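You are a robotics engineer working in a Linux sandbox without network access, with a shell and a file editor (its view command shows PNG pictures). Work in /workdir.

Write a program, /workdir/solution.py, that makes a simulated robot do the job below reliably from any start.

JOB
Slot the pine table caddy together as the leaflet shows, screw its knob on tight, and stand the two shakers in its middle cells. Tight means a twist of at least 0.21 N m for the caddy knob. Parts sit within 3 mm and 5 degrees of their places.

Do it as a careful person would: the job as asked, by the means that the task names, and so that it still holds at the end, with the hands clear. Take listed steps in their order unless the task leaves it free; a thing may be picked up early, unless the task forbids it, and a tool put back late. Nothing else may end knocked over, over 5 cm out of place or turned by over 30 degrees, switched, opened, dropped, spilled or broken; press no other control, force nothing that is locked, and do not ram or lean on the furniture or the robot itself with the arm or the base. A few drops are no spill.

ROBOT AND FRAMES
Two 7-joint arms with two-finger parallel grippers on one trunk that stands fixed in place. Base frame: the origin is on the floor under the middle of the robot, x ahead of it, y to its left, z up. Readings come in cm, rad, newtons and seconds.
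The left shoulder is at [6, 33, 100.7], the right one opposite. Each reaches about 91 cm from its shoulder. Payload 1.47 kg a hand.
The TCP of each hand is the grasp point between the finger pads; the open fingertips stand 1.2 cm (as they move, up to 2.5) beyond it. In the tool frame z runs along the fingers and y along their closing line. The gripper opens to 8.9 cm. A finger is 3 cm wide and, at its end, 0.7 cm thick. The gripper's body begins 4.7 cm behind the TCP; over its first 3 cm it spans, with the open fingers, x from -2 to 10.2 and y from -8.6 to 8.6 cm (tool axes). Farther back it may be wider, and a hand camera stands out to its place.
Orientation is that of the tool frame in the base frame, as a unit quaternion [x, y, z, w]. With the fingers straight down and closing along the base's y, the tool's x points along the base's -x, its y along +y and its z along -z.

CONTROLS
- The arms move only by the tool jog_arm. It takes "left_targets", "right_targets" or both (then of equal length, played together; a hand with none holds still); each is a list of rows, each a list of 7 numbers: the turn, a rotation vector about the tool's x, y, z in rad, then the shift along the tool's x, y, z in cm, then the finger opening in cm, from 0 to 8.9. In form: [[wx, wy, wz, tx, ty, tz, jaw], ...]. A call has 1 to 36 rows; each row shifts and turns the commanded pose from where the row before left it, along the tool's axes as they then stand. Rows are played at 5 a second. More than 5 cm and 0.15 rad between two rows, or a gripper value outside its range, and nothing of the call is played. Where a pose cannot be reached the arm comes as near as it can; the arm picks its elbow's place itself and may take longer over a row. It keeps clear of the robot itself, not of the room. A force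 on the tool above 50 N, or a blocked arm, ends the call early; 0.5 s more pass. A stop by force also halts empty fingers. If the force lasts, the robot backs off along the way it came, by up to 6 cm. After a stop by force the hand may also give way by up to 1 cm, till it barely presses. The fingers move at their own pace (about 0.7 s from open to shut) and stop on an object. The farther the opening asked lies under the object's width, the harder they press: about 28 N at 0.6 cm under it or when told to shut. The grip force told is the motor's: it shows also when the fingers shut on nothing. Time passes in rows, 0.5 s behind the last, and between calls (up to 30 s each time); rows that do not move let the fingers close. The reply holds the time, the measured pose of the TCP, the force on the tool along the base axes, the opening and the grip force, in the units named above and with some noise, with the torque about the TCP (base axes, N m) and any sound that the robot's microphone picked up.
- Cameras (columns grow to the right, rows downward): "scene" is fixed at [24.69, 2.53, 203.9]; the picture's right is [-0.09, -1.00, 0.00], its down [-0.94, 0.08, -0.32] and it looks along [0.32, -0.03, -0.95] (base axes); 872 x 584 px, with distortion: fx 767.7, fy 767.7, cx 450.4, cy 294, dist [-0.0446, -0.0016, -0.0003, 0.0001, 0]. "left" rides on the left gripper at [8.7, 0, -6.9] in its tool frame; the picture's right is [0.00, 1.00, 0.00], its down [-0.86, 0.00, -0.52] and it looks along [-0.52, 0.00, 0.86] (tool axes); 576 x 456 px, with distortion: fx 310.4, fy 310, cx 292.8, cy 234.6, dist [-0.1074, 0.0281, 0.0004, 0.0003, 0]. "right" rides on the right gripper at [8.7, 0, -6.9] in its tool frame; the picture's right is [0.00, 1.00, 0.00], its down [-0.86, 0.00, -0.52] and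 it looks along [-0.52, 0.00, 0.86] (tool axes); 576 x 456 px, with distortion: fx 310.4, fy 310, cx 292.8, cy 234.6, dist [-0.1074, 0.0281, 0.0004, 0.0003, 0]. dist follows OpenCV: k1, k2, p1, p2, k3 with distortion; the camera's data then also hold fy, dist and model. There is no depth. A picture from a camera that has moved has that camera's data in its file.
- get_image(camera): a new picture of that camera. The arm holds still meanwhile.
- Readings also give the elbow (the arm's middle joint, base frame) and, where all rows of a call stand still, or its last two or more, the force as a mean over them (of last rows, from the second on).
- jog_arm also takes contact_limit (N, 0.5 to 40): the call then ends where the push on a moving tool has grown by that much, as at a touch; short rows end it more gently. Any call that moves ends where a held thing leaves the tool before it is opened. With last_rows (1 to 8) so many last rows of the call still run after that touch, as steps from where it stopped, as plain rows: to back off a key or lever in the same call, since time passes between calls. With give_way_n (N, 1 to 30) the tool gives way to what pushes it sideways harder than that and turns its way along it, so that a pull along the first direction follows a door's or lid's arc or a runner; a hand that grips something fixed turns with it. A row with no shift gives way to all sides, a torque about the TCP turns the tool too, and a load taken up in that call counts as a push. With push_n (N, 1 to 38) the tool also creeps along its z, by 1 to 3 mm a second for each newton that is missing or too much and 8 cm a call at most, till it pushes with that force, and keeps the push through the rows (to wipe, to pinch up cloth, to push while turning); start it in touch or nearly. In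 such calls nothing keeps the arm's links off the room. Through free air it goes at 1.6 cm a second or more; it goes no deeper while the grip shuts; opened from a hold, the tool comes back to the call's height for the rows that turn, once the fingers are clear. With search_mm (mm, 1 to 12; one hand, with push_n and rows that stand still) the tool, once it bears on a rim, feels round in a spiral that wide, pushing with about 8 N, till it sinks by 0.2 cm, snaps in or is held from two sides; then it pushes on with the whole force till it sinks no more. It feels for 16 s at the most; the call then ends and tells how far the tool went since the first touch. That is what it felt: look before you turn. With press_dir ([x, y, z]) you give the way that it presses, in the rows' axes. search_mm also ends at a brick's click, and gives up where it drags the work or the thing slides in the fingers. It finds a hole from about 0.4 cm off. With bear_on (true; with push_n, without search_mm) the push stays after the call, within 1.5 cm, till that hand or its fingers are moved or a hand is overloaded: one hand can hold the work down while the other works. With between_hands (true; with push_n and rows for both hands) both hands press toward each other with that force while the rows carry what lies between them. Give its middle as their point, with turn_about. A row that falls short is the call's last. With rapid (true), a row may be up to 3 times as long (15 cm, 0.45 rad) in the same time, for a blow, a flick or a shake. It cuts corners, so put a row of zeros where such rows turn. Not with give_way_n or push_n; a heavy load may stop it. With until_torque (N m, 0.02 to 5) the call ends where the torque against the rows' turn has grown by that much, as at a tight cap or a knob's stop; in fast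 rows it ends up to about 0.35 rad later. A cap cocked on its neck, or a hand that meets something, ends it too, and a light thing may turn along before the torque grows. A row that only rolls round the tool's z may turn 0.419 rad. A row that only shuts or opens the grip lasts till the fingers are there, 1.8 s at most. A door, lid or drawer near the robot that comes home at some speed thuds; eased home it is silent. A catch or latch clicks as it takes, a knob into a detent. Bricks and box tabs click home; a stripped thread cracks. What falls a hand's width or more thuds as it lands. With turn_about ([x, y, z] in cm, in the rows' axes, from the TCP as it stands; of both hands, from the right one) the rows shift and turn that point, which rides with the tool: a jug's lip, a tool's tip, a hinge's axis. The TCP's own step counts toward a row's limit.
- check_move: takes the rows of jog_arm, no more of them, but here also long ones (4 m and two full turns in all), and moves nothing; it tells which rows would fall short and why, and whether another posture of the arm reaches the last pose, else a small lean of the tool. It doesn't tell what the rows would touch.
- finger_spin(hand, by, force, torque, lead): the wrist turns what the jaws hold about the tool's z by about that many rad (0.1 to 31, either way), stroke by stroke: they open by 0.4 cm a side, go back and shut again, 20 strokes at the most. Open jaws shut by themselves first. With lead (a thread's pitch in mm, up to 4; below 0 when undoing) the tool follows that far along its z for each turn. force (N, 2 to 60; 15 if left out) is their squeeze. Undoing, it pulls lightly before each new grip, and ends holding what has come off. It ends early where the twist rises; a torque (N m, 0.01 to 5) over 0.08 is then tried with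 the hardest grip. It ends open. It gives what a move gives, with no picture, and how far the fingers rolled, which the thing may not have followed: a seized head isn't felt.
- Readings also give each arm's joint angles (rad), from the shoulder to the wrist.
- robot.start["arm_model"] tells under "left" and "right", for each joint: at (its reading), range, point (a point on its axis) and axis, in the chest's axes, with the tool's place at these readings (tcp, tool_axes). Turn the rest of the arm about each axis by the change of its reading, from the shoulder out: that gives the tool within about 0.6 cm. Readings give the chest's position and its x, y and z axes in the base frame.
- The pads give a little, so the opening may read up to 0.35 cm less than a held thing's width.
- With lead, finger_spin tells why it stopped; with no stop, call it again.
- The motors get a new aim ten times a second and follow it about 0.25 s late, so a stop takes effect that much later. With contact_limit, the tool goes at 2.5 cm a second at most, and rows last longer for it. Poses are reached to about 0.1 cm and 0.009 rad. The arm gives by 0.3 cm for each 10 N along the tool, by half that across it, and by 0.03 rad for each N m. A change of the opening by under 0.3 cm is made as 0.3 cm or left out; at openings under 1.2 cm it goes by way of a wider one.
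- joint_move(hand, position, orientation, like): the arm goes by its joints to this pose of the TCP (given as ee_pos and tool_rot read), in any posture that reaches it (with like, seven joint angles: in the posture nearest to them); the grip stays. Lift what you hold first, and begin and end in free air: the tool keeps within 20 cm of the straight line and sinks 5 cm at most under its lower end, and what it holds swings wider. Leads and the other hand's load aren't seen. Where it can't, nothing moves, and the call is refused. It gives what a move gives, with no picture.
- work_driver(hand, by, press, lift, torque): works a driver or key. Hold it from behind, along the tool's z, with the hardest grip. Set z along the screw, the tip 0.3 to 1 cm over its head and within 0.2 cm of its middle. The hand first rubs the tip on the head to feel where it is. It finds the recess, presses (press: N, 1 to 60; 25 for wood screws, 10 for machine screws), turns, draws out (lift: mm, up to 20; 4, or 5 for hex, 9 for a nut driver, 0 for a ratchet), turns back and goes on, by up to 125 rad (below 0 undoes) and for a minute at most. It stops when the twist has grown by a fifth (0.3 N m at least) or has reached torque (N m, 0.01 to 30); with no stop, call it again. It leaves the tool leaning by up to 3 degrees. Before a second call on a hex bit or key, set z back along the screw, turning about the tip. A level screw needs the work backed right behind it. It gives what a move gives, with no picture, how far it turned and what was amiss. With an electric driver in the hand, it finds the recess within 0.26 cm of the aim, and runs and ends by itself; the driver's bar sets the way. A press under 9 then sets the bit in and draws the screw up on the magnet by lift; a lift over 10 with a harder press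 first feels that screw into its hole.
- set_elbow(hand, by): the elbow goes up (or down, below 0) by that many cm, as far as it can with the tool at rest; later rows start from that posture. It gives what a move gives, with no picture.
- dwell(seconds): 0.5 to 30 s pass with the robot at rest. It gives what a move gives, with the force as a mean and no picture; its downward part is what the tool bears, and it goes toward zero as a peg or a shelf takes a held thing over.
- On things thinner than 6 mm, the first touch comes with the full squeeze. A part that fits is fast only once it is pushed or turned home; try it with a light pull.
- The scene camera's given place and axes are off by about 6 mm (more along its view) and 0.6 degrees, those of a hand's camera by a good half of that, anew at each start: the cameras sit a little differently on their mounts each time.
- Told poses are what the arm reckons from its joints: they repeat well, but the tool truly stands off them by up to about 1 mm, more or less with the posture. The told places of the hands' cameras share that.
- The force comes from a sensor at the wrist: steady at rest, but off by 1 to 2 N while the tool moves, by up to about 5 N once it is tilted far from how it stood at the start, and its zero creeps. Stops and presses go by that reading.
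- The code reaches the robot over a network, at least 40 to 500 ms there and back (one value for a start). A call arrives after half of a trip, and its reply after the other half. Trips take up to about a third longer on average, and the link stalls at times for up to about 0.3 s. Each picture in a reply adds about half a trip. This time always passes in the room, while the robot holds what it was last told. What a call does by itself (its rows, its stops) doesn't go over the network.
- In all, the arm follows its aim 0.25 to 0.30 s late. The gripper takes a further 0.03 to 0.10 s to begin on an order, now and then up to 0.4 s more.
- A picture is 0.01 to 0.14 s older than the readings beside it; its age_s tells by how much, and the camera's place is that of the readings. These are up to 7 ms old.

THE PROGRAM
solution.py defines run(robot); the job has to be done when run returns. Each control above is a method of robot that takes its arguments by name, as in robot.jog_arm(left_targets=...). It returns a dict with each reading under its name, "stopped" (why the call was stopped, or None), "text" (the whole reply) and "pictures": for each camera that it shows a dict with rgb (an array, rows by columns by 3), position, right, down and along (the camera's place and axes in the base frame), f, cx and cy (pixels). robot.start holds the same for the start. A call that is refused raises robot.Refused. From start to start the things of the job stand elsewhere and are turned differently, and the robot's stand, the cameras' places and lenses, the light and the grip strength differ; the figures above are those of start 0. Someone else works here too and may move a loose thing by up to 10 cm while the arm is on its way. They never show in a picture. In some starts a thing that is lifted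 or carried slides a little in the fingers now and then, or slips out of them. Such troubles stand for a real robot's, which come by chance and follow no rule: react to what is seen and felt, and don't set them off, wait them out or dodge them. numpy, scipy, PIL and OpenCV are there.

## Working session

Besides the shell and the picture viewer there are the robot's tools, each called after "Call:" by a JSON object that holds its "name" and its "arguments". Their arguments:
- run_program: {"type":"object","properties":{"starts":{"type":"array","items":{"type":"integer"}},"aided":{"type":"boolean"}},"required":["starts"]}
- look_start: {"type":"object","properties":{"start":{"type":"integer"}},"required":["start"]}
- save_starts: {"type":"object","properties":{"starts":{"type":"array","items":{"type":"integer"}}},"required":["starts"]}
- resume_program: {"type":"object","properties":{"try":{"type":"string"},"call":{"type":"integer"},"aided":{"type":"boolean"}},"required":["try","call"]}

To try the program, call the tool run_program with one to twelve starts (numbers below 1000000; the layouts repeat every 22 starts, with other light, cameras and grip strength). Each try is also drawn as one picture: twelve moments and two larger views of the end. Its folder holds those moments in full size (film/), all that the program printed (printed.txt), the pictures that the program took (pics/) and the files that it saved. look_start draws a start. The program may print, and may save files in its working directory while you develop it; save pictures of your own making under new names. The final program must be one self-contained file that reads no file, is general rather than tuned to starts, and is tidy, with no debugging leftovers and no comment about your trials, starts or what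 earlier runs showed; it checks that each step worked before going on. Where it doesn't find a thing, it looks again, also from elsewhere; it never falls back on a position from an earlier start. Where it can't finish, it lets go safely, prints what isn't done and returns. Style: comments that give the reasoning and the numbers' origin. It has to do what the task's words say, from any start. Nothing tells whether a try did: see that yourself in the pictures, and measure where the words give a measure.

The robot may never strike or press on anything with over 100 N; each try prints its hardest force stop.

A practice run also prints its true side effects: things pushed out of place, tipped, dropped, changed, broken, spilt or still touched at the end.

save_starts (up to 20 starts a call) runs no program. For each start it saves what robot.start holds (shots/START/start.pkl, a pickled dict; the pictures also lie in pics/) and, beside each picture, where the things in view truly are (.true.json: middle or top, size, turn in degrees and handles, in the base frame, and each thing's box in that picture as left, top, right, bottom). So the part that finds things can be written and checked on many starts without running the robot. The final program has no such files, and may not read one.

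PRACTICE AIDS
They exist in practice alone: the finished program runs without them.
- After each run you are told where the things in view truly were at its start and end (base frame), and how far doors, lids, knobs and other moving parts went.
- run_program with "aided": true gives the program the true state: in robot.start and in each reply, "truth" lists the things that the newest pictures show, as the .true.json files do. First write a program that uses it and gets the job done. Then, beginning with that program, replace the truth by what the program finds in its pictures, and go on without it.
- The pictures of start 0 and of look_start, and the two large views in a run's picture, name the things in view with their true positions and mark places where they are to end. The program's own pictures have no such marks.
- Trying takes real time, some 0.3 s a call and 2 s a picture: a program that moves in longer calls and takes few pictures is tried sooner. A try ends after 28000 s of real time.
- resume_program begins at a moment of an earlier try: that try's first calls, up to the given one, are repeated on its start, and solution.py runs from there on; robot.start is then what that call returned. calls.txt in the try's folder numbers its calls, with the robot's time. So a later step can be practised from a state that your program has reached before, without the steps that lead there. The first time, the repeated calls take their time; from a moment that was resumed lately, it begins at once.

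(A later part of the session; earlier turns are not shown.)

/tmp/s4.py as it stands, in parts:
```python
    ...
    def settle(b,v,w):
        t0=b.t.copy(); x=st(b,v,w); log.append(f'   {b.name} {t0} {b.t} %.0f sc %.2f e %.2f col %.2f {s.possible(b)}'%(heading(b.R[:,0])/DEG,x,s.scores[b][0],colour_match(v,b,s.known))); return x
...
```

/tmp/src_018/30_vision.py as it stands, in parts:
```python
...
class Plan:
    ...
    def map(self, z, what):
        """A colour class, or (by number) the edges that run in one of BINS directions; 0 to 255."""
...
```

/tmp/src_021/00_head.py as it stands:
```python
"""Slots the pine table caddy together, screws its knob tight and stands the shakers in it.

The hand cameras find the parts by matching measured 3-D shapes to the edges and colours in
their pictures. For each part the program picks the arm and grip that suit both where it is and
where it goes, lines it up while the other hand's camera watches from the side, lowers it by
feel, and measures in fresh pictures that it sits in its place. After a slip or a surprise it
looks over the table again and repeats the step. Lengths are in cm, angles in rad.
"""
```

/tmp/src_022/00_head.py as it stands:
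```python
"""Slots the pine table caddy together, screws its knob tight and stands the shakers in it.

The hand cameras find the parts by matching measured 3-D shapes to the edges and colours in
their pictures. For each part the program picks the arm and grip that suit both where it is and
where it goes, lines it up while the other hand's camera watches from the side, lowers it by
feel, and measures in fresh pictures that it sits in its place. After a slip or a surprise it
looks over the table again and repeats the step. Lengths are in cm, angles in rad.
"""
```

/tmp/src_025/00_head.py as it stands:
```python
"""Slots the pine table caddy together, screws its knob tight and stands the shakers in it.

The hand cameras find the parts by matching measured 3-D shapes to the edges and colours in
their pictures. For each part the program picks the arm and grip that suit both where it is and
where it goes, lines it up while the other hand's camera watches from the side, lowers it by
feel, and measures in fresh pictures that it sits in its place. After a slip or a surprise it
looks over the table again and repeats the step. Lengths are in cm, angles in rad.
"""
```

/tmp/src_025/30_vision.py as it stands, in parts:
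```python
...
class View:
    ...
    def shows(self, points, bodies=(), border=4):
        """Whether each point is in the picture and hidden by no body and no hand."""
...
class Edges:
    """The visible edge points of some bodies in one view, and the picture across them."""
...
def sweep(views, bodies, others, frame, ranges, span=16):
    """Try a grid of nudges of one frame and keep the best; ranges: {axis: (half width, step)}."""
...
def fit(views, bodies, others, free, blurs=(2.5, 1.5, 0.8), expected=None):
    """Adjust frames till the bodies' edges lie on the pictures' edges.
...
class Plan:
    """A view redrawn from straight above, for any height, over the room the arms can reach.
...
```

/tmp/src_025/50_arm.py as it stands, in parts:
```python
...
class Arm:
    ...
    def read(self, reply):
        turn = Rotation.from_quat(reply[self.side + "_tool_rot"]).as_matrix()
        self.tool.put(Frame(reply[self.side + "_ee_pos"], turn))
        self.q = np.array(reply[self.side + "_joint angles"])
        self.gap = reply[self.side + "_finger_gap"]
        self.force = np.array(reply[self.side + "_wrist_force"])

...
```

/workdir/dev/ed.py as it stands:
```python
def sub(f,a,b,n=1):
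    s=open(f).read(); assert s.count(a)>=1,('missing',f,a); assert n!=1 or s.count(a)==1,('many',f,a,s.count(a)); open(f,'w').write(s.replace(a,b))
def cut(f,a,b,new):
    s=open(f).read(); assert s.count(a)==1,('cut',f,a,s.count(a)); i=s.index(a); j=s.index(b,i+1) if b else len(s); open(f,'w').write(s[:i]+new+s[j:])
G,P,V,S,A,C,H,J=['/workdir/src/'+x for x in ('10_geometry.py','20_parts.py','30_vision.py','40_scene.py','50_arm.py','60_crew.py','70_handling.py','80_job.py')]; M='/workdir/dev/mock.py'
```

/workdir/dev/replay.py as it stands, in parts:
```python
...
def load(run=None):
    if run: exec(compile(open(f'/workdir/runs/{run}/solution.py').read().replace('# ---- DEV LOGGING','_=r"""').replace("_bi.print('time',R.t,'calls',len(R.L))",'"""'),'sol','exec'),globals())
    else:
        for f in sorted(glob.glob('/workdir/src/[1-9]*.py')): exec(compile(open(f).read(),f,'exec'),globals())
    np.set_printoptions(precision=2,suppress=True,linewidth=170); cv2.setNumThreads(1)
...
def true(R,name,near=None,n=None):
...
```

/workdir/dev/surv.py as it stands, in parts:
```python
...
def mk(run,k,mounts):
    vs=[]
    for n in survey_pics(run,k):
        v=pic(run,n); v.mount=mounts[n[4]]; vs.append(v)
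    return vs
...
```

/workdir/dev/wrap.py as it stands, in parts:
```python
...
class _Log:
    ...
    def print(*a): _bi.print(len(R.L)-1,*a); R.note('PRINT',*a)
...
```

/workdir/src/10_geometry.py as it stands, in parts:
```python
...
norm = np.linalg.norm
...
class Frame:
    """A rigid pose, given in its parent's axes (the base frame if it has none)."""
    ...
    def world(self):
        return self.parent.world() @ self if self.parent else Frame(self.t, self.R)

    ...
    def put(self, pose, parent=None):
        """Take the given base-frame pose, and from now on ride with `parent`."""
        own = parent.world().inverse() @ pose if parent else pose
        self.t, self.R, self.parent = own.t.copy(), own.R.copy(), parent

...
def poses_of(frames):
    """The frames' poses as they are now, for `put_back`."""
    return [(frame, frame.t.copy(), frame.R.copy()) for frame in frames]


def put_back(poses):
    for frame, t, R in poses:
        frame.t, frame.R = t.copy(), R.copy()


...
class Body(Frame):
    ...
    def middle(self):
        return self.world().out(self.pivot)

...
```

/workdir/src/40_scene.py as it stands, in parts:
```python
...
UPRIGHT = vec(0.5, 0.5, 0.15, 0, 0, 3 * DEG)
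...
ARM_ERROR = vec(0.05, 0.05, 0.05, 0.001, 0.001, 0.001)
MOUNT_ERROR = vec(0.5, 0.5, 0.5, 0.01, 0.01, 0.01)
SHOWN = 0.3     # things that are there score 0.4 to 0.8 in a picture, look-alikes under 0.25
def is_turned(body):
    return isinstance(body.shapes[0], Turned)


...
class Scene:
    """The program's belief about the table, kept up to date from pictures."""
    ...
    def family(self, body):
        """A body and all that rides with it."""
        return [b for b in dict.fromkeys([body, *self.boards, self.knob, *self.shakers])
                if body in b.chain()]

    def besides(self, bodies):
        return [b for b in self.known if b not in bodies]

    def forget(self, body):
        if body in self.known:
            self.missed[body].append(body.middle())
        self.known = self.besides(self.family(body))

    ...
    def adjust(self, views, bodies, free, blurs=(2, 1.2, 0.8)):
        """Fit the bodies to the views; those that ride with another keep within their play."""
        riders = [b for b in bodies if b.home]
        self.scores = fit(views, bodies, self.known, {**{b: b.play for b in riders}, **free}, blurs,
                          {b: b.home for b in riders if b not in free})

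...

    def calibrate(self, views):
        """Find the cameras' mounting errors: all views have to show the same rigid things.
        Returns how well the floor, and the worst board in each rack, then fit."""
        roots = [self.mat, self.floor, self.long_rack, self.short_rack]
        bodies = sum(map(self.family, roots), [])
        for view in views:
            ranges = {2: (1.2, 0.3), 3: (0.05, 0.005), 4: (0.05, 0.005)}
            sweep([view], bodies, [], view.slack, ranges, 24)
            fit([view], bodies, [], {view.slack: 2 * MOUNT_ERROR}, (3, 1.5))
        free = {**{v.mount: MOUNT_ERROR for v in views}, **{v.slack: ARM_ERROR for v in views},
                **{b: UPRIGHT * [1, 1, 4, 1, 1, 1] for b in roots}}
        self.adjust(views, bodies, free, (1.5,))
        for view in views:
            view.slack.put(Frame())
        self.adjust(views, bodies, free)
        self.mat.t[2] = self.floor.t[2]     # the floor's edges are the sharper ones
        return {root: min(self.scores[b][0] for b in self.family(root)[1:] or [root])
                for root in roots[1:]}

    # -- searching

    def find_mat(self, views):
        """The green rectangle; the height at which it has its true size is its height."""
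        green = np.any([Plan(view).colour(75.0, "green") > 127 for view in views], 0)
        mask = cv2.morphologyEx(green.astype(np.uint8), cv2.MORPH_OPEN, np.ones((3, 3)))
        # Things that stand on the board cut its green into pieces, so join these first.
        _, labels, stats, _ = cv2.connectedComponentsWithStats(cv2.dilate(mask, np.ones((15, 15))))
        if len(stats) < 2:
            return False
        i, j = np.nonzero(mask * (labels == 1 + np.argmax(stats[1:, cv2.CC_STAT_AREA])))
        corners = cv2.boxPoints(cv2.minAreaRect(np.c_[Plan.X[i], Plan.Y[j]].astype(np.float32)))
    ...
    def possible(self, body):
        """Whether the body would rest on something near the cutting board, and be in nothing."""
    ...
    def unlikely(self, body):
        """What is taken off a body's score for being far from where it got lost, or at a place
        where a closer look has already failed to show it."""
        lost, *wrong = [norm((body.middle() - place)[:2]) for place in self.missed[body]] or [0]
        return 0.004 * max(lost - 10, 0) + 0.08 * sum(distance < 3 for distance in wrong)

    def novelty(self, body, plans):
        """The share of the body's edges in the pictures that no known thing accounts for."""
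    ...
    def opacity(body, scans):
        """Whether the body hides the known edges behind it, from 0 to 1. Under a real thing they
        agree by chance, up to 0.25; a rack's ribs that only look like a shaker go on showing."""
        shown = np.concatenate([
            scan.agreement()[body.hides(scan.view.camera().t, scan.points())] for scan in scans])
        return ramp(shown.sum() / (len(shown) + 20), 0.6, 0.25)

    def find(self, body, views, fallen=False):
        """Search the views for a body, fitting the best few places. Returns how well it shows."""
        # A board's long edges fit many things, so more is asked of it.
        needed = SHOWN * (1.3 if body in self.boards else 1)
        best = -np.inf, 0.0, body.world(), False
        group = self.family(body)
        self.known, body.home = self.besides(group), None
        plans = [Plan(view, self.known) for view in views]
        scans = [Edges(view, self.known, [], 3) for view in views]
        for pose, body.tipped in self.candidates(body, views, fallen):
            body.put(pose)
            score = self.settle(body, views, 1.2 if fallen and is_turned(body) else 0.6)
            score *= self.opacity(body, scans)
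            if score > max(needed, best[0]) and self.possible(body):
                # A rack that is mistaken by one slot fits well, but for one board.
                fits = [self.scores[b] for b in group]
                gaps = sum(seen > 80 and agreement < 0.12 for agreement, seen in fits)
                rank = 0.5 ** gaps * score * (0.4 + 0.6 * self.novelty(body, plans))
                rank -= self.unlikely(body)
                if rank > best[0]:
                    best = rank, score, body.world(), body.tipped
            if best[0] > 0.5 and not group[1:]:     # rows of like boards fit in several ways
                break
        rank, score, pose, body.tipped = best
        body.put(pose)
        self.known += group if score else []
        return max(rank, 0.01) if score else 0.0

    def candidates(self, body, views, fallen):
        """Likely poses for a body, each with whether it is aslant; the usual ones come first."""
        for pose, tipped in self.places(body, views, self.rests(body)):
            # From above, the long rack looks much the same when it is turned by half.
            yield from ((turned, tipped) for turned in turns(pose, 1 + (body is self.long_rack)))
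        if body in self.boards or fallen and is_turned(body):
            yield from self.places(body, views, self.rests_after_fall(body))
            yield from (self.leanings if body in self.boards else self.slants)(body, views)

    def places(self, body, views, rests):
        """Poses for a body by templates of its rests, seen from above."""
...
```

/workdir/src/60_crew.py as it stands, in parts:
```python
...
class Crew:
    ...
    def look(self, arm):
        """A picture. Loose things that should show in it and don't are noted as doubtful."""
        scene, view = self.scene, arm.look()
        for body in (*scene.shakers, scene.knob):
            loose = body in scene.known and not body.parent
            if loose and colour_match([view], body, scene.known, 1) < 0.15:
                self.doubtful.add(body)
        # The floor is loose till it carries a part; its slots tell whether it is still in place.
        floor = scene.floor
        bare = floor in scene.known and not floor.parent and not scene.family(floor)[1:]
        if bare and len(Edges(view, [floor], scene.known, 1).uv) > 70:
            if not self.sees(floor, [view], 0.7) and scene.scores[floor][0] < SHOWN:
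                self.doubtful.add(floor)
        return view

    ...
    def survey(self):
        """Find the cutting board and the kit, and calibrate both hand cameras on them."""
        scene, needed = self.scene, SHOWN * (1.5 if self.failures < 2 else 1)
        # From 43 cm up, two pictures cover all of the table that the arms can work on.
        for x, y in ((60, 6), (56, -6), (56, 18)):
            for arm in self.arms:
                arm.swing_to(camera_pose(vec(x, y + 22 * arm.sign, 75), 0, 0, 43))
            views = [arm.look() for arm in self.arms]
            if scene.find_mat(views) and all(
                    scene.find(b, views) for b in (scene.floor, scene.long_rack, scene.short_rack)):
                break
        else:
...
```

```bash
cd /workdir; cat src/20_parts.py; cat src/80_job.py
```

```text
# ---------------------------------------------------------------- the kit, measured (cm)

FLOOR_THICK, POST_TOP = 1.4, 10.1
RAIL_AT = 6.8                       # side rails' distance from the floor's long axis
CROSS_AT = (-10.2, -3.4, 3.4, 10.2)  # cross boards' places along that axis
NOTCH, CHAMFER, TAB = 0.95, 0.25, 1.0
MAT_THICK = 1.2
SHAKER_HEIGHT = 9.6


def comb(length, notches, width, edge, root, corner):
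    """The convex teeth of one notched edge of a board, from height `root` to `edge`."""
    way = np.sign(edge - root)
    ends = [-length / 2] + [x + s * width / 2 for x in notches for s in (-1, 1)] + [length / 2]
    teeth = []
    for a, b in zip(ends[::2], ends[1::2]):
        ca, cb = (corner if abs(x) == length / 2 else CHAMFER for x in (a, b))
        tooth = [(a, root), (a, edge - way * ca), (a + ca, edge),
                 (b - cb, edge), (b, edge - way * cb), (b, root)]
        teeth.append(list(dict.fromkeys(tooth)))
    return teeth


def board_shape(length, thick, lower, upper):
    """A board on edge (x along it, z up) from the teeth of its lower and upper edges."""
    bottom, top = sum(lower, []), sum(upper, [])
    z0, z1 = bottom[0][1], top[0][1]
    if bottom[0][0] > -length / 2:
        bottom = [(-length / 2, z0)] + bottom + [(length / 2, z0)]
    else:
        bottom = bottom[1:-1]
    deep = [[(x, z + 0.1 * way * (z == root)) for x, z in tooth]
            for teeth, way, root in ((lower, 1, z0), (upper, -1, z1)) for tooth in teeth]
    web = [rectangle(-length / 2, length / 2, z0, z1)]
    return Prism(bottom + top[-2:0:-1], 1, -thick / 2, thick / 2, web + deep)


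def tab(x):
    return [(x + dx, z) for dx, z in [(-1.45, TAB), (-1.45, CHAMFER), (CHAMFER - 1.45, 0),
                                      (1.45 - CHAMFER, 0), (1.45, CHAMFER), (1.45, TAB)]]


# Each part's origin is the middle of its underside.
SIDE_RAIL = [board_shape(24, 0.8, [tab(-6.8), tab(6.8)],
                         comb(24, CROSS_AT, NOTCH, 5.6, 3.3, 0.45))]
CROSS_BOARD = [board_shape(17, 0.8, comb(17, (-RAIL_AT, RAIL_AT), NOTCH, 0, 2.3, 0),
                           comb(17, (0,), 1.55, 6.0, 3.0, 0.45))]
MIDDLE_RAIL = [board_shape(24, 1.4, comb(24, CROSS_AT, NOTCH, 0, 3.0, 0),
                           comb(24, (), 0, 7.2, 5.0, 0.45)),
               Turned([(7.1, 0.0), (7.2, 0.0)], [(7.2, 0.4)])]
FLOOR = [Prism(rectangle(-12, 12, -8.5, 8.5), 2, 0, FLOOR_THICK,
               holes=[rectangle(x - 1.525, x + 1.525, y - NOTCH / 2, y + NOTCH / 2)
                      for x in (-6.8, 6.8) for y in (-RAIL_AT, RAIL_AT)]),
         Turned([(FLOOR_THICK, 0.3), (POST_TOP, 0.3)])]
MAT = [block(-16.5, 16.5, -36, 36, -MAT_THICK, 0)]    # origin in its top
SHAKER = [Turned([(0, 1.83), (0.3, 1.98), (4.9, 1.95), (8.0, 1.7), (9.05, 1.74), (9.6, 1.2)],
                 [(0, 1.83), (7.95, 1.72), (9.05, 1.74), (9.6, 1.2)])]
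KNOB = [Turned([(0, 1.17), (1.8, 1.17), (1.81, 0.87), (3.5, 0.78), (4.5, 1.33), (5.8, 1.57),
                (6.7, 1.38), (7.2, 0.87)], [(0, 1.17), (1.8, 1.17), (7.2, 0.87)])]
RACK_BASE = 0.5

# Play as standard deviations (cm, rad): slots are 1.5 to 2 mm wider than the boards.
RACK_PLAY = vec(0.15, 0.05, 0.02, 1 * DEG, 0.1 * DEG, 0.3 * DEG)
JOINT_PLAY = vec(0.04, 0.04, 0.02, 0.7 * DEG, 0.1 * DEG, 0.2 * DEG)


def flat_patch(colour, xs, ys, zs, normal):
    points = np.array(list(itertools.product(xs, ys, zs)), float)
    return colour, points, np.tile(normal, (len(points), 1))


def new_floor():
    slots = [x + d for x in (-6.8, 6.8) for d in (-0.8, 0, 0.8)]
    return Body("caddy floor", FLOOR, patches=[
        flat_patch("wood", (-11, -4, 4, 11), (-7.8, -3, 3, 7.8), [FLOOR_THICK], EZ),
        flat_patch("dark", slots, (-RAIL_AT, RAIL_AT), [FLOOR_THICK], EZ)])


def new_board(name, shapes):
    length, half, height = shapes[0].high
    xs = [s * x for x in (1.6, 2.4, 4.6, 5.6, 8.0, 9.0) for s in (-1, 1) if x < length - 0.4]
    faces = [flat_patch("wood", xs, [0], [height], EZ)]
    faces += [flat_patch("wood", xs, [s * half], (2, height - 1), s * EY) for s in (-1, 1)]
    points, normals = (np.vstack([face[k] for face in faces]) for k in (1, 2))
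    return Body(name, shapes, patches=[("wood", points, normals)])


def new_rack(name, length, width, boards):
    """A rack with its boards, given as (name, shapes, place across the rack)."""
    shapes = [block(-length / 2, length / 2, -width / 2, width / 2, 0, RACK_BASE)]
    for _, board, y in boards:
        for s in (-1, 1):
            rib = y + s * (board[0].high[1] + 0.3)
            shapes.append(block(-length / 2, length / 2, rib - 0.2, rib + 0.2, RACK_BASE, 2.1))
    between = [(a[2] + b[2]) / 2 for a, b in zip(boards, boards[1:])]
    base = flat_patch("grey", (-4, -2, 0, 2, 4), between, [RACK_BASE], EZ)
    rack = Body(name, shapes, patches=[base])
    parts = [new_board(part, board) for part, board, _ in boards]
    for part, (_, _, y) in zip(parts, boards):
        part.home, part.play = Frame((0, y, RACK_BASE)), RACK_PLAY
        part.put(part.home, rack)
    return rack, parts


def new_shaker():
    """Salt and pepper look the same from above and may go into either cell."""
    lid = flat_patch("grey", (-0.9, 0, 0.9), (-0.2, 0.2), [SHAKER_HEIGHT], EZ)
    cap = (np.vstack(pair) for pair in zip(lid[1:], SHAKER[0].band(8.6, 9.5)))
    return Body("shaker", SHAKER, patches=[("spice", *SHAKER[0].band(1.5, 7)), ("grey", *cap)])


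def new_knob():
    return Body("knob", KNOB, patches=[("brass", *KNOB[0].band(0.3, 1.5)),
                                       ("red", *KNOB[0].band(3.8, 6.9))])


OPEN = 8.9


def fingertip(gap):
    """How far the tips stand beyond the TCP: they swing on 5.5 cm links, from 1.2 to 2.5 cm."""
    return np.sqrt(5.5 ** 2 - (gap / 2 - 0.85) ** 2) - 3.0


@functools.lru_cache(None)
def hand_shapes(gap):
    """What a hand hides in pictures (tool frame), a little too large."""
    tip = fingertip(gap)
    shapes = [block(-3.9, 3.9, -5.2, 5.2, -27, -6.0), block(-2.2, 3.3, -4.3, 4.3, -6, -4.3)]
    for s in (1, -1):
        finger = rectangle(0, 0.9, tip - 4.3, tip + 0.1)
        link = [(0, tip - 2.6), (1.6, tip - 2.6), (5.6 - gap / 2.6, -7), (-gap / 4, -7)]
        shapes += [Prism([(s * (gap / 2 + y), z) for y, z in outline], 0, -half, half)
                   for outline, half in ((finger, 1.6), (link, 1.5))]
    return shapes


# A hand without its fingers, as balls (x, y, z, radius) in its tool frame.
PALM = np.array([*((x, y, -5.7, 1.0) for x in (-1, 2) for y in (-3, -1, 1, 3)),      # front face
                 *((0, y, -6.7, 2.0) for y in (-2, 0, 2)),
                 *((0.3, y, -9, 2.6) for y in (-3.3, 3.3)),
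                 *((0, 0, z, 4.3) for z in (-12, -15.5, -19, -22.5)),                # housing
                 *((-4.4, y, z, 1.9) for y in (-1.2, 1.2) for z in (-9.5, -12.5)),   # its side box
                 (9.4, 0, -8.1, 2.4), (6.5, 0, -11, 1.8)])                           # camera


@functools.lru_cache(None)
def hand_balls(gap):
    """The whole hand as balls: palm, fingers and their links."""
    tip, balls = fingertip(gap), list(PALM)
    for s in (1, -1):
        for back in np.arange(5) * 0.7:
            r = 0.38 + 0.06 * back
            balls += [(x, s * (gap / 2 + r), tip - 0.35 - back, r)
                      for x in np.linspace(r - 1.55, 1.55 - r, 4)]
        for y, back, r in ((1.1, 4.3, 1.1), (1.9, 5.4, 1.4), (2.7, 6.6, 1.5)):
            balls += [(x, s * (gap / 2 + y), tip - back, r) for x in (-0.5, 0.5)]
    return np.array(balls)


# ---------------------------------------------------------------- the job

ON_POST = 0.9       # how far the knob slides onto the post before the thread begins
PITCH = 0.1         # of that thread
TIGHT = 0.3         # N m: well over the 0.21 asked for, and under the 0.44 at which the pads slip
CELL_AT = 3.55      # a middle cell's centre, half way between middle rail and side rail
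CADDY = [block(-12, 12, -8.5, 8.5, 0, 8.6)]


class Job(Handling):

    def __init__(self, robot):
        super().__init__(robot)
        self.site = None        # the room that the caddy will take up
        self.laid_at = None     # where its floor was laid

    # -- making room

    def choose_site(self):
        """Where on the cutting board the caddy is built: across the robot, between the racks,
        and near enough for the far rail, the last cross board and the far cell."""
        scene, (left, right) = self.scene, self.arms
        loose = [scene.knob, *scene.shakers]
        ignore, options = [scene.mat, *scene.family(scene.floor), *loose], []
        for x, y in itertools.product(np.arange(-7.4, 4), np.arange(-12, 12.1, 0.5)):
            site = Body("site", CADDY, scene.mat.out((x, y, 0)), scene.mat.R @ spin(np.pi / 2))
            if scene.clearance(site.carry(site.balls), ignore) < 1.5:
                continue
            rail = Frame(site.out((0, -RAIL_AT, 8)), site.R @ tool_axes(np.pi, 30 * DEG))
            cross = Frame(site.out((10.2, 0, 13)), site.R @ tool_axes(-np.pi / 2, 35 * DEG))
            cell = Frame(site.out((0, -CELL_AT, 19.5)), tool_axes(0))
            spare = min(left.spare(rail), right.spare(cross), max(a.spare(cell) for a in self.arms))
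            crowd = sum(self.in_the_way(b, site) for b in loose)
            options.append((min(spare, 1.5) + 0.1 * spare - 0.5 * crowd, site))
        if not options:
            raise Trouble("there is no room to build the caddy")
        self.site = max(options, key=lambda option: option[0])[1]

    @staticmethod
    def in_the_way(body, site, room=2.8):
        """Whether a loose thing is too near the caddy for the hands to work on either."""
        balls = body.world().carry(body.balls)
        return (site.distance(balls[:, :3]) - balls[:, 3]).min() < room

    def spots(self, body, arms):
        """Free places on the cutting board or beside it, from where one of the arms can go on."""
        scene, options = self.scene, []
        ignore = [scene.mat, body]

        def spare(arm, point):
            return arm.spare(Frame(np.r_[point[:2], scene.top() + 13], tool_axes(0)))

        # The arm that brings the thing there has to reach the place as well.
        reach = min(-2, max(spare(arm, body.middle()) for arm in self.arms))
        carriers = ([arm for arm in self.arms if arm.held is body]
                    or [arm for arm in self.arms if spare(arm, body.middle()) >= reach])
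        for x, y in itertools.product(np.arange(-13.5, 12, 1.5), np.arange(-49.5, 50, 1.5)):
            if 33.5 < abs(y) < 40:      # not on the cutting board's rim
                continue
            point = scene.mat.out((x, y, 0))
            point[2] = scene.support(point)
            # The knob is laid pointing away, so it can't roll toward the table's edge.
            pose = lying(body, 0).moved(point) if body is scene.knob else Frame(point)
            if body is scene.knob and x < -11.5:
                continue
            body_balls = pose.carry(body.balls)
            room = min(scene.clearance(body_balls, ignore),
                       (self.site.distance(body_balls[:, :3]) - body_balls[:, 3]).min() - 2)
            if room > 1.2:
                least = min(max(spare(arm, point) for arm in group) for group in (arms, carriers))
                # Near the table's edges, what slipped or toppled could roll off.
                edge = 0.3 * max(-10 - x, 0) + 0.1 * max(abs(y) - 33, 0)
                edge *= 3 if body is scene.knob else 1
                cost = 0.6 * (4 - min(room, 4)) + 0.8 * (1.5 - min(least, 1.5)) + edge
                options.append((cost + 0.01 * norm(point - self.site.middle()), pose))
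        goals = []
        for cost, pose in sorted(options, key=lambda option: option[0]):
            if all(norm(pose.t - goal.pose.t) > 2.9 for goal in goals) and len(goals) < 120:
                goals += [Goal(p, 1, cost) for p in turns(pose, 1 if body is scene.knob else 18)]
        # A knob that can only be held from above is stood on its foot instead.
        for goal in goals[:8] * (body is scene.knob):
            point = goal.pose.out(body.pivot)
            upright = Frame(np.r_[point[:2], scene.support(point)])
            goals += [Goal(p, 1, goal.cost + 8) for p in turns(upright, 12)]
        return goals

    def put_aside(self, body, arms):
        if not self.set_down(body, lambda: self.spots(body, arms)):
            raise Trouble(f"there is no way to put the {body.name} aside")

    def make_room(self, body, room=1.5):
        """Put aside what would hinder the work on a body: what a hand still holds, what is at
        the caddy, and a standing shaker that the body has fallen against."""
        scene = self.scene
        fallen = not body.parent and (body.tipped or not stands(body))
        loose = sorted((*scene.shakers, scene.knob), key=lambda b: (not b.parent, not stands(b)))
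        for other in loose:
            if other is body or other.home or any(arm.held is body for arm in self.arms):
                continue
            balls = body.world().carry(body.balls)
            room_to_body = (other.distance(balls[:, :3]) - balls[:, 3]).min()
            against = fallen and stands(other) and room_to_body < 1.2
            arms = self.arms if other is scene.knob else self.cell_arms()
            if other.parent:
                self.put_aside(other, arms)
            elif against or self.in_the_way(other, self.site, room):
                # What can't be taken, as when the body lies on it, has to wait.
                if self.set_down(other, functools.partial(self.spots, other, arms)) and against:
                    self.doubtful.add(body)

    def cell_arms(self):
        """The arm that reaches straight down into the far cell best, as a list."""
        cell = Frame(self.site.world().out((0, -CELL_AT, 19.5)), tool_axes(0))
        return [max(self.arms, key=lambda arm: arm.spare(cell))]

    def place_floor(self):
        floor = self.scene.floor
        self.choose_site()
        # A bare floor is the same turned by half; its axes are then taken as those of the site.
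        sites = turns(self.site, 1 if self.scene.family(floor)[1:] else 2)
        for _ in range(4):
            self.make_room(floor, 2.8)
            for site in sites:
                if not floor.parent and np.all(np.less(floor.apart(site), (0.8, 4 * DEG))):
                    floor.put(floor @ site.inverse() @ self.site)
                    self.site.put(floor.world(), floor)
                    self.laid_at = floor.world()
                    return
            if not self.set_down(floor, lambda: [Goal(site, 1, 0) for site in sites]):
                raise Trouble("the caddy floor is out of reach")
        raise Trouble("the caddy floor doesn't stay in its place")

    def keep_floor(self):
        """Bring the floor back if it has been moved, since the far cell is at the end of the
        arms' reach. Once cross boards are in, the fingers can't get at the post."""
        floor = self.scene.floor
        moved = floor.parent or np.any(np.greater(floor.world().apart(self.laid_at), (2, 8 * DEG)))
        if moved and len(self.scene.family(floor)) <= 3:
            self.place_floor()

    # -- the leaflet's steps; seats are in the floor's axes (x to the left, y toward the robot)

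    def place_board(self, boards, places, yaw, entry):
        """Slot one of some like boards in at one of the free places, at the first if it can be."""
        scene = self.scene
        if not any(arm.held in boards for arm in self.arms):
            self.keep_floor()
        used = [b for b in boards if b.parent is scene.floor]
        places = [p for p in places if all(norm(b.t - p) > 3 for b in used)]
        goals = [Goal(seat, entry, 5 * k) for k, place in enumerate(places[:2])
                 for seat in turns(Frame(place, spin(yaw), scene.floor), 2)]
        # One in a hand comes first, then one that has fallen, then the nearest in the rack, which
        # has no others to pass over.
        boards = sorted((b for b in boards if b not in used), key=lambda b: (
            bool(b.home), b.parent is None, norm(b.middle() - scene.floor.middle())))
        for _ in range(3):
            for board in boards:
                self.make_room(board)
                if self.fit_in(board, goals):
                    # Another may have leaned on this one.
                    return self.doubtful.update(b for b in boards if b.parent is None)
                if board.tipped and self.in_the_way(board, self.site, 0.5):
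                    break
            if boards[0].tipped:
                self.drag(boards[0])
        raise Trouble(f"the {boards[0].name} is out of reach")

    def place_side_rail(self):
        """The far one first; the tabs go 1 cm into the floor."""
        places = [(0, y, FLOOR_THICK - TAB) for y in (-RAIL_AT, RAIL_AT)]
        self.place_board(self.scene.side_rails, places, 0, TAB)

    def place_cross_board(self, k):
        """It meets the side rails 4.6 cm above the floor."""
        self.place_board(self.scene.cross_boards, [(-CROSS_AT[k], 0, FLOOR_THICK)], np.pi / 2, 4.6)

    def place_middle_rail(self):
        self.place_board([self.scene.middle_rail], [(0, 0, FLOOR_THICK)], 0, POST_TOP - FLOOR_THICK)

    def bring(self, body, goals, arms, **options):
        """Fit a loose thing in; if no arm can do that in one go, by way of a place between."""
        if self.failures > 1 and any(arm.held is body for arm in self.arms):
            self.put_aside(body, arms)      # for a fresh grip
        for _ in range(3):
            self.make_room(body)
            if self.fit_in(body, goals, **options):
                return
            self.put_aside(body, arms)
        raise Trouble(f"the {body.name} is out of reach")

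    def place_knob(self):
        seat = Frame(EZ * (POST_TOP - ON_POST), parent=self.scene.floor)
        self.bring(self.scene.knob, [Goal(p, ON_POST, 0) for p in turns(seat, 24)], self.arms)

    def place_shaker(self, k):
        """The far cell first, for the shaker that is nearer to the arm that can reach it."""
        scene, arms = self.scene, self.cell_arms() if k == 0 else self.arms
        seat = Frame((0, (-CELL_AT, CELL_AT)[k], FLOOR_THICK), parent=scene.floor)
        free = [b for b in scene.shakers if not b.home or norm(b.home.t - seat.t) < 1]
        # One that is in a hand, in this cell already or left on the caddy comes first.
        body = min(free, key=lambda b: (b.parent is None, not self.in_the_way(b, self.site),
                                        not stands(b), norm(b.middle() - arms[0].shoulder)))
        if not stands(body) and body.parent is None:
            self.make_room(body)
            self.put_aside(body, arms)
        # In the cell's middle the glass would graze the knob's bulb on its way down.
        self.bring(body, [Goal(p, 7.2, 0) for p in turns(seat, 36)], arms, aside=0.45)

    # -- screwing the knob on

    def holds(self, arm):
        """Grips on an arm's own side that keep the caddy from turning: the end of the outer cross
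        board that sticks out toward the robot, or the end of the middle rail."""
        floor, s = self.scene.floor.world(), arm.sign
        for tilt in (45, 55, 70):
            for place, yaw, width, cost in (((10.2 * s, 10.0, 6.8), -90, 0.8, 0),
                                            ((9.6 * s, 0, 9.3), 90 + 90 * s, 1.4, 0.5)):
                pose = floor @ Frame(place, tool_axes(yaw * DEG, tilt * DEG))
                yield Grip(pose, pose.t, width, width + 2.0, cost)

    def plan_screwing(self):
        """The turning arm, the other arm's grip, and the first and last yaw of a stroke."""
        scene, options = self.scene, []
        top = scene.knob.world().out(6.1 * EZ)
        arm = max(self.arms, key=lambda a: a.spare(Frame(top, tool_axes(0))))
        yaws = arm.azimuth(top) + np.arange(130, -131, -13) * DEG
        hands = [arm.balls(Frame(top, tool_axes(yaw)), gap=4.5) for yaw in yaws]
        for grip in self.holds(arm.other):
            cost = (grip.cost + arm.other.strain([grip.pose], 4)[0] + self.crowding(
                arm.other, grip.pose, (grip.width, grip.opening), scene.family(scene.floor)))
            holder = arm.other.balls(grip.pose, gap=grip.width)
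            free = [between(hand, holder) > APART for hand in hands]
            groups = itertools.groupby(range(len(yaws)), free.__getitem__)
            runs = [list(run) for is_free, run in groups if is_free]
            run = max(runs, key=len, default=[])
            if len(run) > 8:
                options.append((cost - 0.1 * len(run), grip, yaws[run[0]], yaws[run[-1]]))
        cost, *choice = min(options, key=lambda option: option[0], default=[np.inf])
        if cost == np.inf:
            raise Trouble("there is no way to hold the caddy while its knob is turned")
        return arm, *choice

    def hold_caddy(self, arm, grip):
        floor = self.scene.floor
        own = floor.world().inverse() @ grip.pose
        self.travel(arm, grip.pose.moved(6 * EZ), OPEN)
        if not self.sees(floor, [arm.look()]):
            raise Trouble("the caddy isn't where it was")
        pose = floor.world() @ own
        arm.jaw = grip.opening
        arm.go(pose.moved(5 * EZ))
        if arm.feel(pose, 6, 0.5, 0.2) > 0.3:
            raise Trouble("the holding hand met the caddy too soon")
        arm.set_jaw(0)
        if abs(arm.gap - grip.width) > 0.3:
            raise Trouble("the holding hand didn't get hold of the caddy")

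    def stroke(self, arm, start, angle, step, **options):
        """Grip the knob, turn it by an angle, let go and turn back; returns (turned, stopped)."""
        arm.set_jaw(0)
        if not 2.6 < arm.gap < 3.4:
            self.lose(self.scene.knob)
            raise Trouble("the knob isn't between the fingers")
        count, before = int(np.ceil(abs(angle) / step)), arm.twist(arm.tool)
        row = vec(0, 0, 1, 0, 0, PITCH / (2 * np.pi)) * angle / count
        stopped = arm.play([row] * count, **options)
        turned = before - arm.twist(arm.tool)
        arm.set_jaw(4.5)
        back = arm.twist(arm.tool) - arm.twist(start)
        count = int(np.ceil(abs(back) / 0.38)) or 1
        arm.play([vec(0, 0, back / count, 0, 0, 0)] * count + [np.zeros(6)])
        # The hand may have given way; put it over the post again, at the height it has come to.
        start = Frame(np.r_[start.t[:2], arm.tool.t[2]], start.R)
        if not arm.at(start, 0.08, DEG):
            arm.go(start)
        return turned, "torque" in stopped

    def tighten_knob(self):
        scene, knob = self.scene, self.scene.knob
        if not knob.home:
            self.place_knob()
        arm, grip, first, last = self.plan_screwing()
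        self.withdraw(arm)
        self.hold_caddy(arm.other, grip)
        height = 6.1 + knob.t[2]
        hover = Frame(scene.floor.out(EZ * (height + 5)), tool_axes(first))
        self.travel(arm, arm.leaned(hover), OPEN)
        if not self.sees(scene.floor, [arm.look()]):
            raise Trouble("the caddy isn't where it was")
        start = Frame(scene.floor.out(EZ * height), tool_axes(first))
        arm.jaw = 5.0
        arm.go(arm.path(arm.tool.world(), start.moved(3 * EZ)))
        if arm.feel(start, 6, 0.5, 0.2) > 0.3:
            raise Trouble("the turning hand met the knob too soon")
        # The thread is six turns long. A push sets it in; quick strokes end as the twist rises.
        total, stopped = self.stroke(arm, start, first - last, 0.3, push_n=5)
        while not stopped and total < 10 * 2 * np.pi:
            turned, stopped = self.stroke(arm, start, first - last, 0.36, until_torque=0.2)
            total += max(turned, 0.5)
        # The reading at rest relaxes, so tight means: a fresh grip meets that twist again at once.
        tight = False
        for _ in range(6 if stopped else 0):
            turned, stopped = self.stroke(arm, start, 1.5, 0.1, until_torque=TIGHT)
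            tight = stopped and turned < 0.4
            if tight:
                break
        self.let_go_of_all()
        seat = Frame(EZ * (FLOOR_THICK + scene.middle_rail.high[2]), parent=scene.floor)
        knob.put(seat.world(), scene.floor)
        if not tight:
            raise Trouble("the knob doesn't get tight")
        if not self.verify(arm, knob, seat):
            raise Trouble("the knob doesn't sit on the middle rail")

    # -- the whole

    def steps(self):
        partial = functools.partial
        return [("find the parts", self.survey),
                ("lay the caddy floor ready", self.place_floor),
                *[(f"slot in side rail {k + 1}", self.place_side_rail) for k in range(2)],
                *[(f"slot in cross board {k + 1}", partial(self.place_cross_board, k))
                  for k in range(4)],
                ("slot in the middle rail", self.place_middle_rail),
                ("put the knob on the post", self.place_knob),
                ("screw the knob tight", self.tighten_knob),
                *[(f"stand shaker {k + 1} in its cell", partial(self.place_shaker, k))
                  for k in range(2)],
                ("see that shaker 1 has stayed in place", partial(self.place_shaker, 0))]

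    def attempt(self, name, step):
        """Do a step; after trouble, get clear, take stock and try again."""
        self.failures, self.shunned = 0, []
        for count in range(7):
            try:
                if count and step != self.survey:
                    self.regroup()
                step()
                return True
            except Dropped as slip:
                self.lose(slip.body)
                print(f"{name}: {slip}")
            except Trouble as trouble:
                self.failures += 1
                print(f"{name}: {trouble}")
        return False

    def finish(self):
        """Put back what is still held, and take the hands away."""
        for arm in self.arms:
            with contextlib.suppress(Trouble):
                if arm.held:
                    self.travel(arm, arm.leaned(arm.taken_at.moved(3.5 * EZ)))
                    arm.feel(arm.over_source(self.scene.top() - MAT_THICK - 0.5), 5, enough=0.8)
                    self.release(arm)
        with contextlib.suppress(Trouble):
            self.let_go_of_all()
            for arm in self.arms:
                self.withdraw(arm)


def run(robot):
    job = Job(robot)
    steps = job.steps()
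    while steps and job.attempt(*steps[0]):
        steps.pop(0)
    job.finish()
    print("Not done: " + "; ".join(name for name, _ in steps) if steps else "The caddy is done.")
```

```bash
cd /workdir; cat > /tmp/e1.py <<'EOF'
exec(open('/workdir/dev/ed.py').read())
cut(S,'    def calibrate(self, views):','    # -- searching','''    def calibrate(self, views):
        """Find the cameras' mounting errors: all views have to show the same rigid things.
        Returns how well the floor, and the worst board in each rack, then fit."""
        roots = [self.mat, self.floor, self.long_rack, self.short_rack]
        bodies = sum(map(self.family, roots), [])
        free = {**{v.mount: MOUNT_ERROR for v in views}, **{v.slack: ARM_ERROR for v in views},
                **{b: UPRIGHT * [1, 1, 4, 1, 1, 1] for b in roots}}
        for _ in range(4):
            before = np.array([view.mount.t for view in views])
            # A board that is left free too soon clings to a neighbour's edge.
            for board in self.boards:
                board.put(board.parent @ board.home, board.parent)
            # The long rack hides much of one end of the cutting board, which is only known now.
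            sweep(views[:2], [self.mat], bodies, self.mat, {1: (5, 0.2)}, 48)
            for view in views:
                ranges = {2: (1.2, 0.3), 3: (0.05, 0.005), 4: (0.05, 0.005)}
                sweep([view], bodies, [], view.slack, ranges, 24)
                fit([view], bodies, [], {view.slack: 2 * MOUNT_ERROR}, (3, 1.5))
            fit(views, bodies, [], free, (1.5,))
            for view in views:
                view.slack.put(Frame())
            fit(views, bodies, [], free, (2,))
            self.adjust(views, bodies, free, (1.2, 0.8))
            if np.abs([view.mount.t for view in views] - before).max() < 0.1:
                break
        self.mat.t[2] = self.floor.t[2]     # the floor's edges are the sharper ones
        return {root: min(self.scores[b][0] for b in self.family(root)[1:] or [root])
                for root in roots[1:]}

''')
cut(S,'    def find(self, body, views, fallen=False):','    def candidates(','''    def find(self, body, views, fallen=False):
        """Search the views for a body, fitting the best few places. Returns how well it shows."""
        # A board's long edges fit many things, so more is asked of it.
        needed = SHOWN * (1.3 if body in self.boards else 1)
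        group = self.family(body)
        self.known, body.home = self.besides(group), None
        body.put(body.world())
        best, riders = (-np.inf, 0.0, poses_of(group), False), poses_of(group[1:])
        plans = [Plan(view, self.known) for view in views]
        scans = [Edges(view, self.known, [], 3) for view in views]
        for pose, body.tipped in self.candidates(body, views, fallen):
            body.put(pose)
            put_back(riders)
            score = self.settle(body, views, 1.2 if fallen and is_turned(body) else 0.6)
            if is_turned(body) or body in self.boards:
                score *= self.opacity(body, scans)
            if score > max(needed, best[0]) and self.possible(body):
                # A rack that is mistaken by one slot fits well, but for one board.
                fits = [self.scores[b] for b in group]
                gaps = sum(seen > 80 and agreement < 0.12 for agreement, seen in fits)
                rank = 0.5 ** gaps * score * (0.4 + 0.6 * self.novelty(body, plans))
                rank -= self.unlikely(body)
                if rank > best[0]:
                    best = rank, score, poses_of(group), body.tipped
            if best[0] > 0.5 and not riders:    # rows of like boards fit in several ways
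                break
        rank, score, poses, body.tipped = best
        put_back(poses)
        self.known += group if score else []
        return max(rank, 0.01) if score else 0.0

''')
sub(C,'''        scene, needed = self.scene, SHOWN * (1.5 if self.failures < 2 else 1)
''','''        # Once calibrated, all parts score over 0.6; in a rack that is a notch off, about 0.5.
        scene, needed = self.scene, 0.56 - 0.04 * self.failures
''')
sub(C,'''        for body in (*scene.shakers, scene.knob):
            scene.forget(body)
        for body in (*scene.shakers, scene.knob):
''','''        for body in (*scene.shakers, scene.knob):
''')
EOF
python /tmp/e1.py
cat > dev/survs.py <<'EOF'
"""python dev/survs.py RUN[:k] ...: the survey's vision on a run's pictures, against the layout's truth"""
exec(open('/workdir/dev/surv.py').read())
for a in sys.argv[1:]:
    run,k=(a+':0').split(':')[:2]; n=int(run.split('start')[1])%22
    T=json.load(open(f'/workdir/shots/{n}/pics/000_scene.true.json')); T=T if isinstance(T,list) else T['things']
    mounts={'l':Frame(),'r':Frame()}; s=Scene(); views=mk(run,int(k),mounts); t0=time.process_time()
    def err(b,name): return min([norm((b.middle()-t['centre'])[:2]) for t in T if name in t['name']] or [-1])
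    def errs(): return '%.1f %.1f %.1f m%.1f'%(err(s.floor,'caddy floor'),err(s.middle_rail,'middle rail'),max(err(b,'cross board') for b in s.cross_boards),err(s.mat,'cutting'))
    out=[a]
    if not s.find_mat(views[:2]): print(a,'no mat'); continue
    r=[s.find(b,views[:2]) for b in (s.floor,s.long_rack,s.short_rack)]; out.append('find '+' '.join('%.2f'%x for x in r)+' err '+errs())
    if not all(r): print(*out); continue
    for i in range(3):
        sc=s.calibrate(views); poor=[b for b,x in sc.items() if x<0.56]
        out.append('| '+' '.join('%.2f'%x for x in sc.values())+' z%.2f'%(s.floor.t[2]))
        if not poor or not all(s.find(b,views[:2]) for b in poor): break
    print(*out,'POOR' if poor else '','err',errs(),'cpu%.0f'%(time.process_time()-t0),flush=True)
EOF
grep -n "def load" -A12 dev/replay.py | head -30; python - <<'EOF'
import json
T=json.load(open('/workdir/shots/0/pics/000_scene.true.json')); T=T if isinstance(T,list) else T['things']
print([t['name'] for t in T])
EOF
(ls runs | grep -E '^(019|020|021|025)_start'; echo 025_start107:1 025_start107:2 025_start103:1 025_start103:2 025_start104:1) | tr ' ' '\n' > /tmp/runs.txt; wc -l /tmp/runs.txt
echo 025_start106 020_start83 020_start81 025_start103:1 019_start71 020_start88 019_start66 025_start103 | OMP_NUM_THREADS=1 xargs -n 4 -P 2 python dev/survs.py
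```

```text
26:def load(run=None):
27-    if run: exec(compile(open(f'/workdir/runs/{run}/solution.py').read().replace('# ---- DEV LOGGING','_=r"""').replace("_bi.print('time',R.t,'calls',len(R.L))",'"""'),'sol','exec'),globals())
28-    else:
29-        for f in sorted(glob.glob('/workdir/src/[1-9]*.py')): exec(compile(open(f).read(),f,'exec'),globals())
30-    np.set_printoptions(precision=2,suppress=True,linewidth=170); cv2.setNumThreads(1)
31-def replay(run,upto,hook=None):
32-    R=Rep(run,upto); job=Job(R)
33-    if hook: hook(job,R)
34-    try:
35-        for st in job.steps():
36-            if not job.attempt(*st): break
37-    except Stop: pass
38-    return job,R
['caddy floor', 'side rail', 'side rail', 'cross board', 'cross board', 'cross board', 'cross board', 'middle rail', 'salt shaker', 'pepper shaker', 'caddy knob']
53 /tmp/runs.txt
025_start106 find 0.56 0.70 0.61 err 0.9 1.0 0.8 m-1.0 | 0.82 0.64 0.65 z74.83  err 0.1 0.1 0.1 m-1.0 cpu13
019_start71 find 0.50 0.68 0.42 err 2.2 2.2 1.7 m-1.0 | 0.85 0.73 0.72 z74.71  err 0.0 0.1 0.1 m-1.0 cpu15
020_start83 find 0.43 0.57 0.61 err 0.9 1.2 2.4 m-1.0 | 0.85 0.72 0.70 z74.71  err 0.1 0.0 0.1 m-1.0 cpu11
020_start88 find 0.73 0.73 0.72 err 0.5 0.4 0.6 m-1.0 | 0.83 0.72 0.72 z74.76  err 0.0 0.0 0.1 m-1.0 cpu11
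020_start81 find 0.70 0.65 0.72 err 0.6 0.4 0.6 m-1.0 | 0.78 0.70 0.67 z74.65  err 0.0 0.0 0.2 m-1.0 cpu13
019_start66 find 0.77 0.62 0.62 err 0.1 0.2 0.2 m-1.0 | 0.82 0.66 0.60 z74.76  err 0.0 0.1 0.1 m-1.0 cpu14
025_start103:1 find 0.62 0.54 0.74 err 0.7 0.6 0.8 m-1.0 | 0.79 0.70 0.70 z74.64  err 0.1 0.0 0.1 m-1.0 cpu14
025_start103 find 0.58 0.55 0.73 err 1.0 1.1 1.1 m-1.0 | 0.81 0.70 0.69 z74.65  err 0.1 0.0 0.1 m-1.0 cpu19
```

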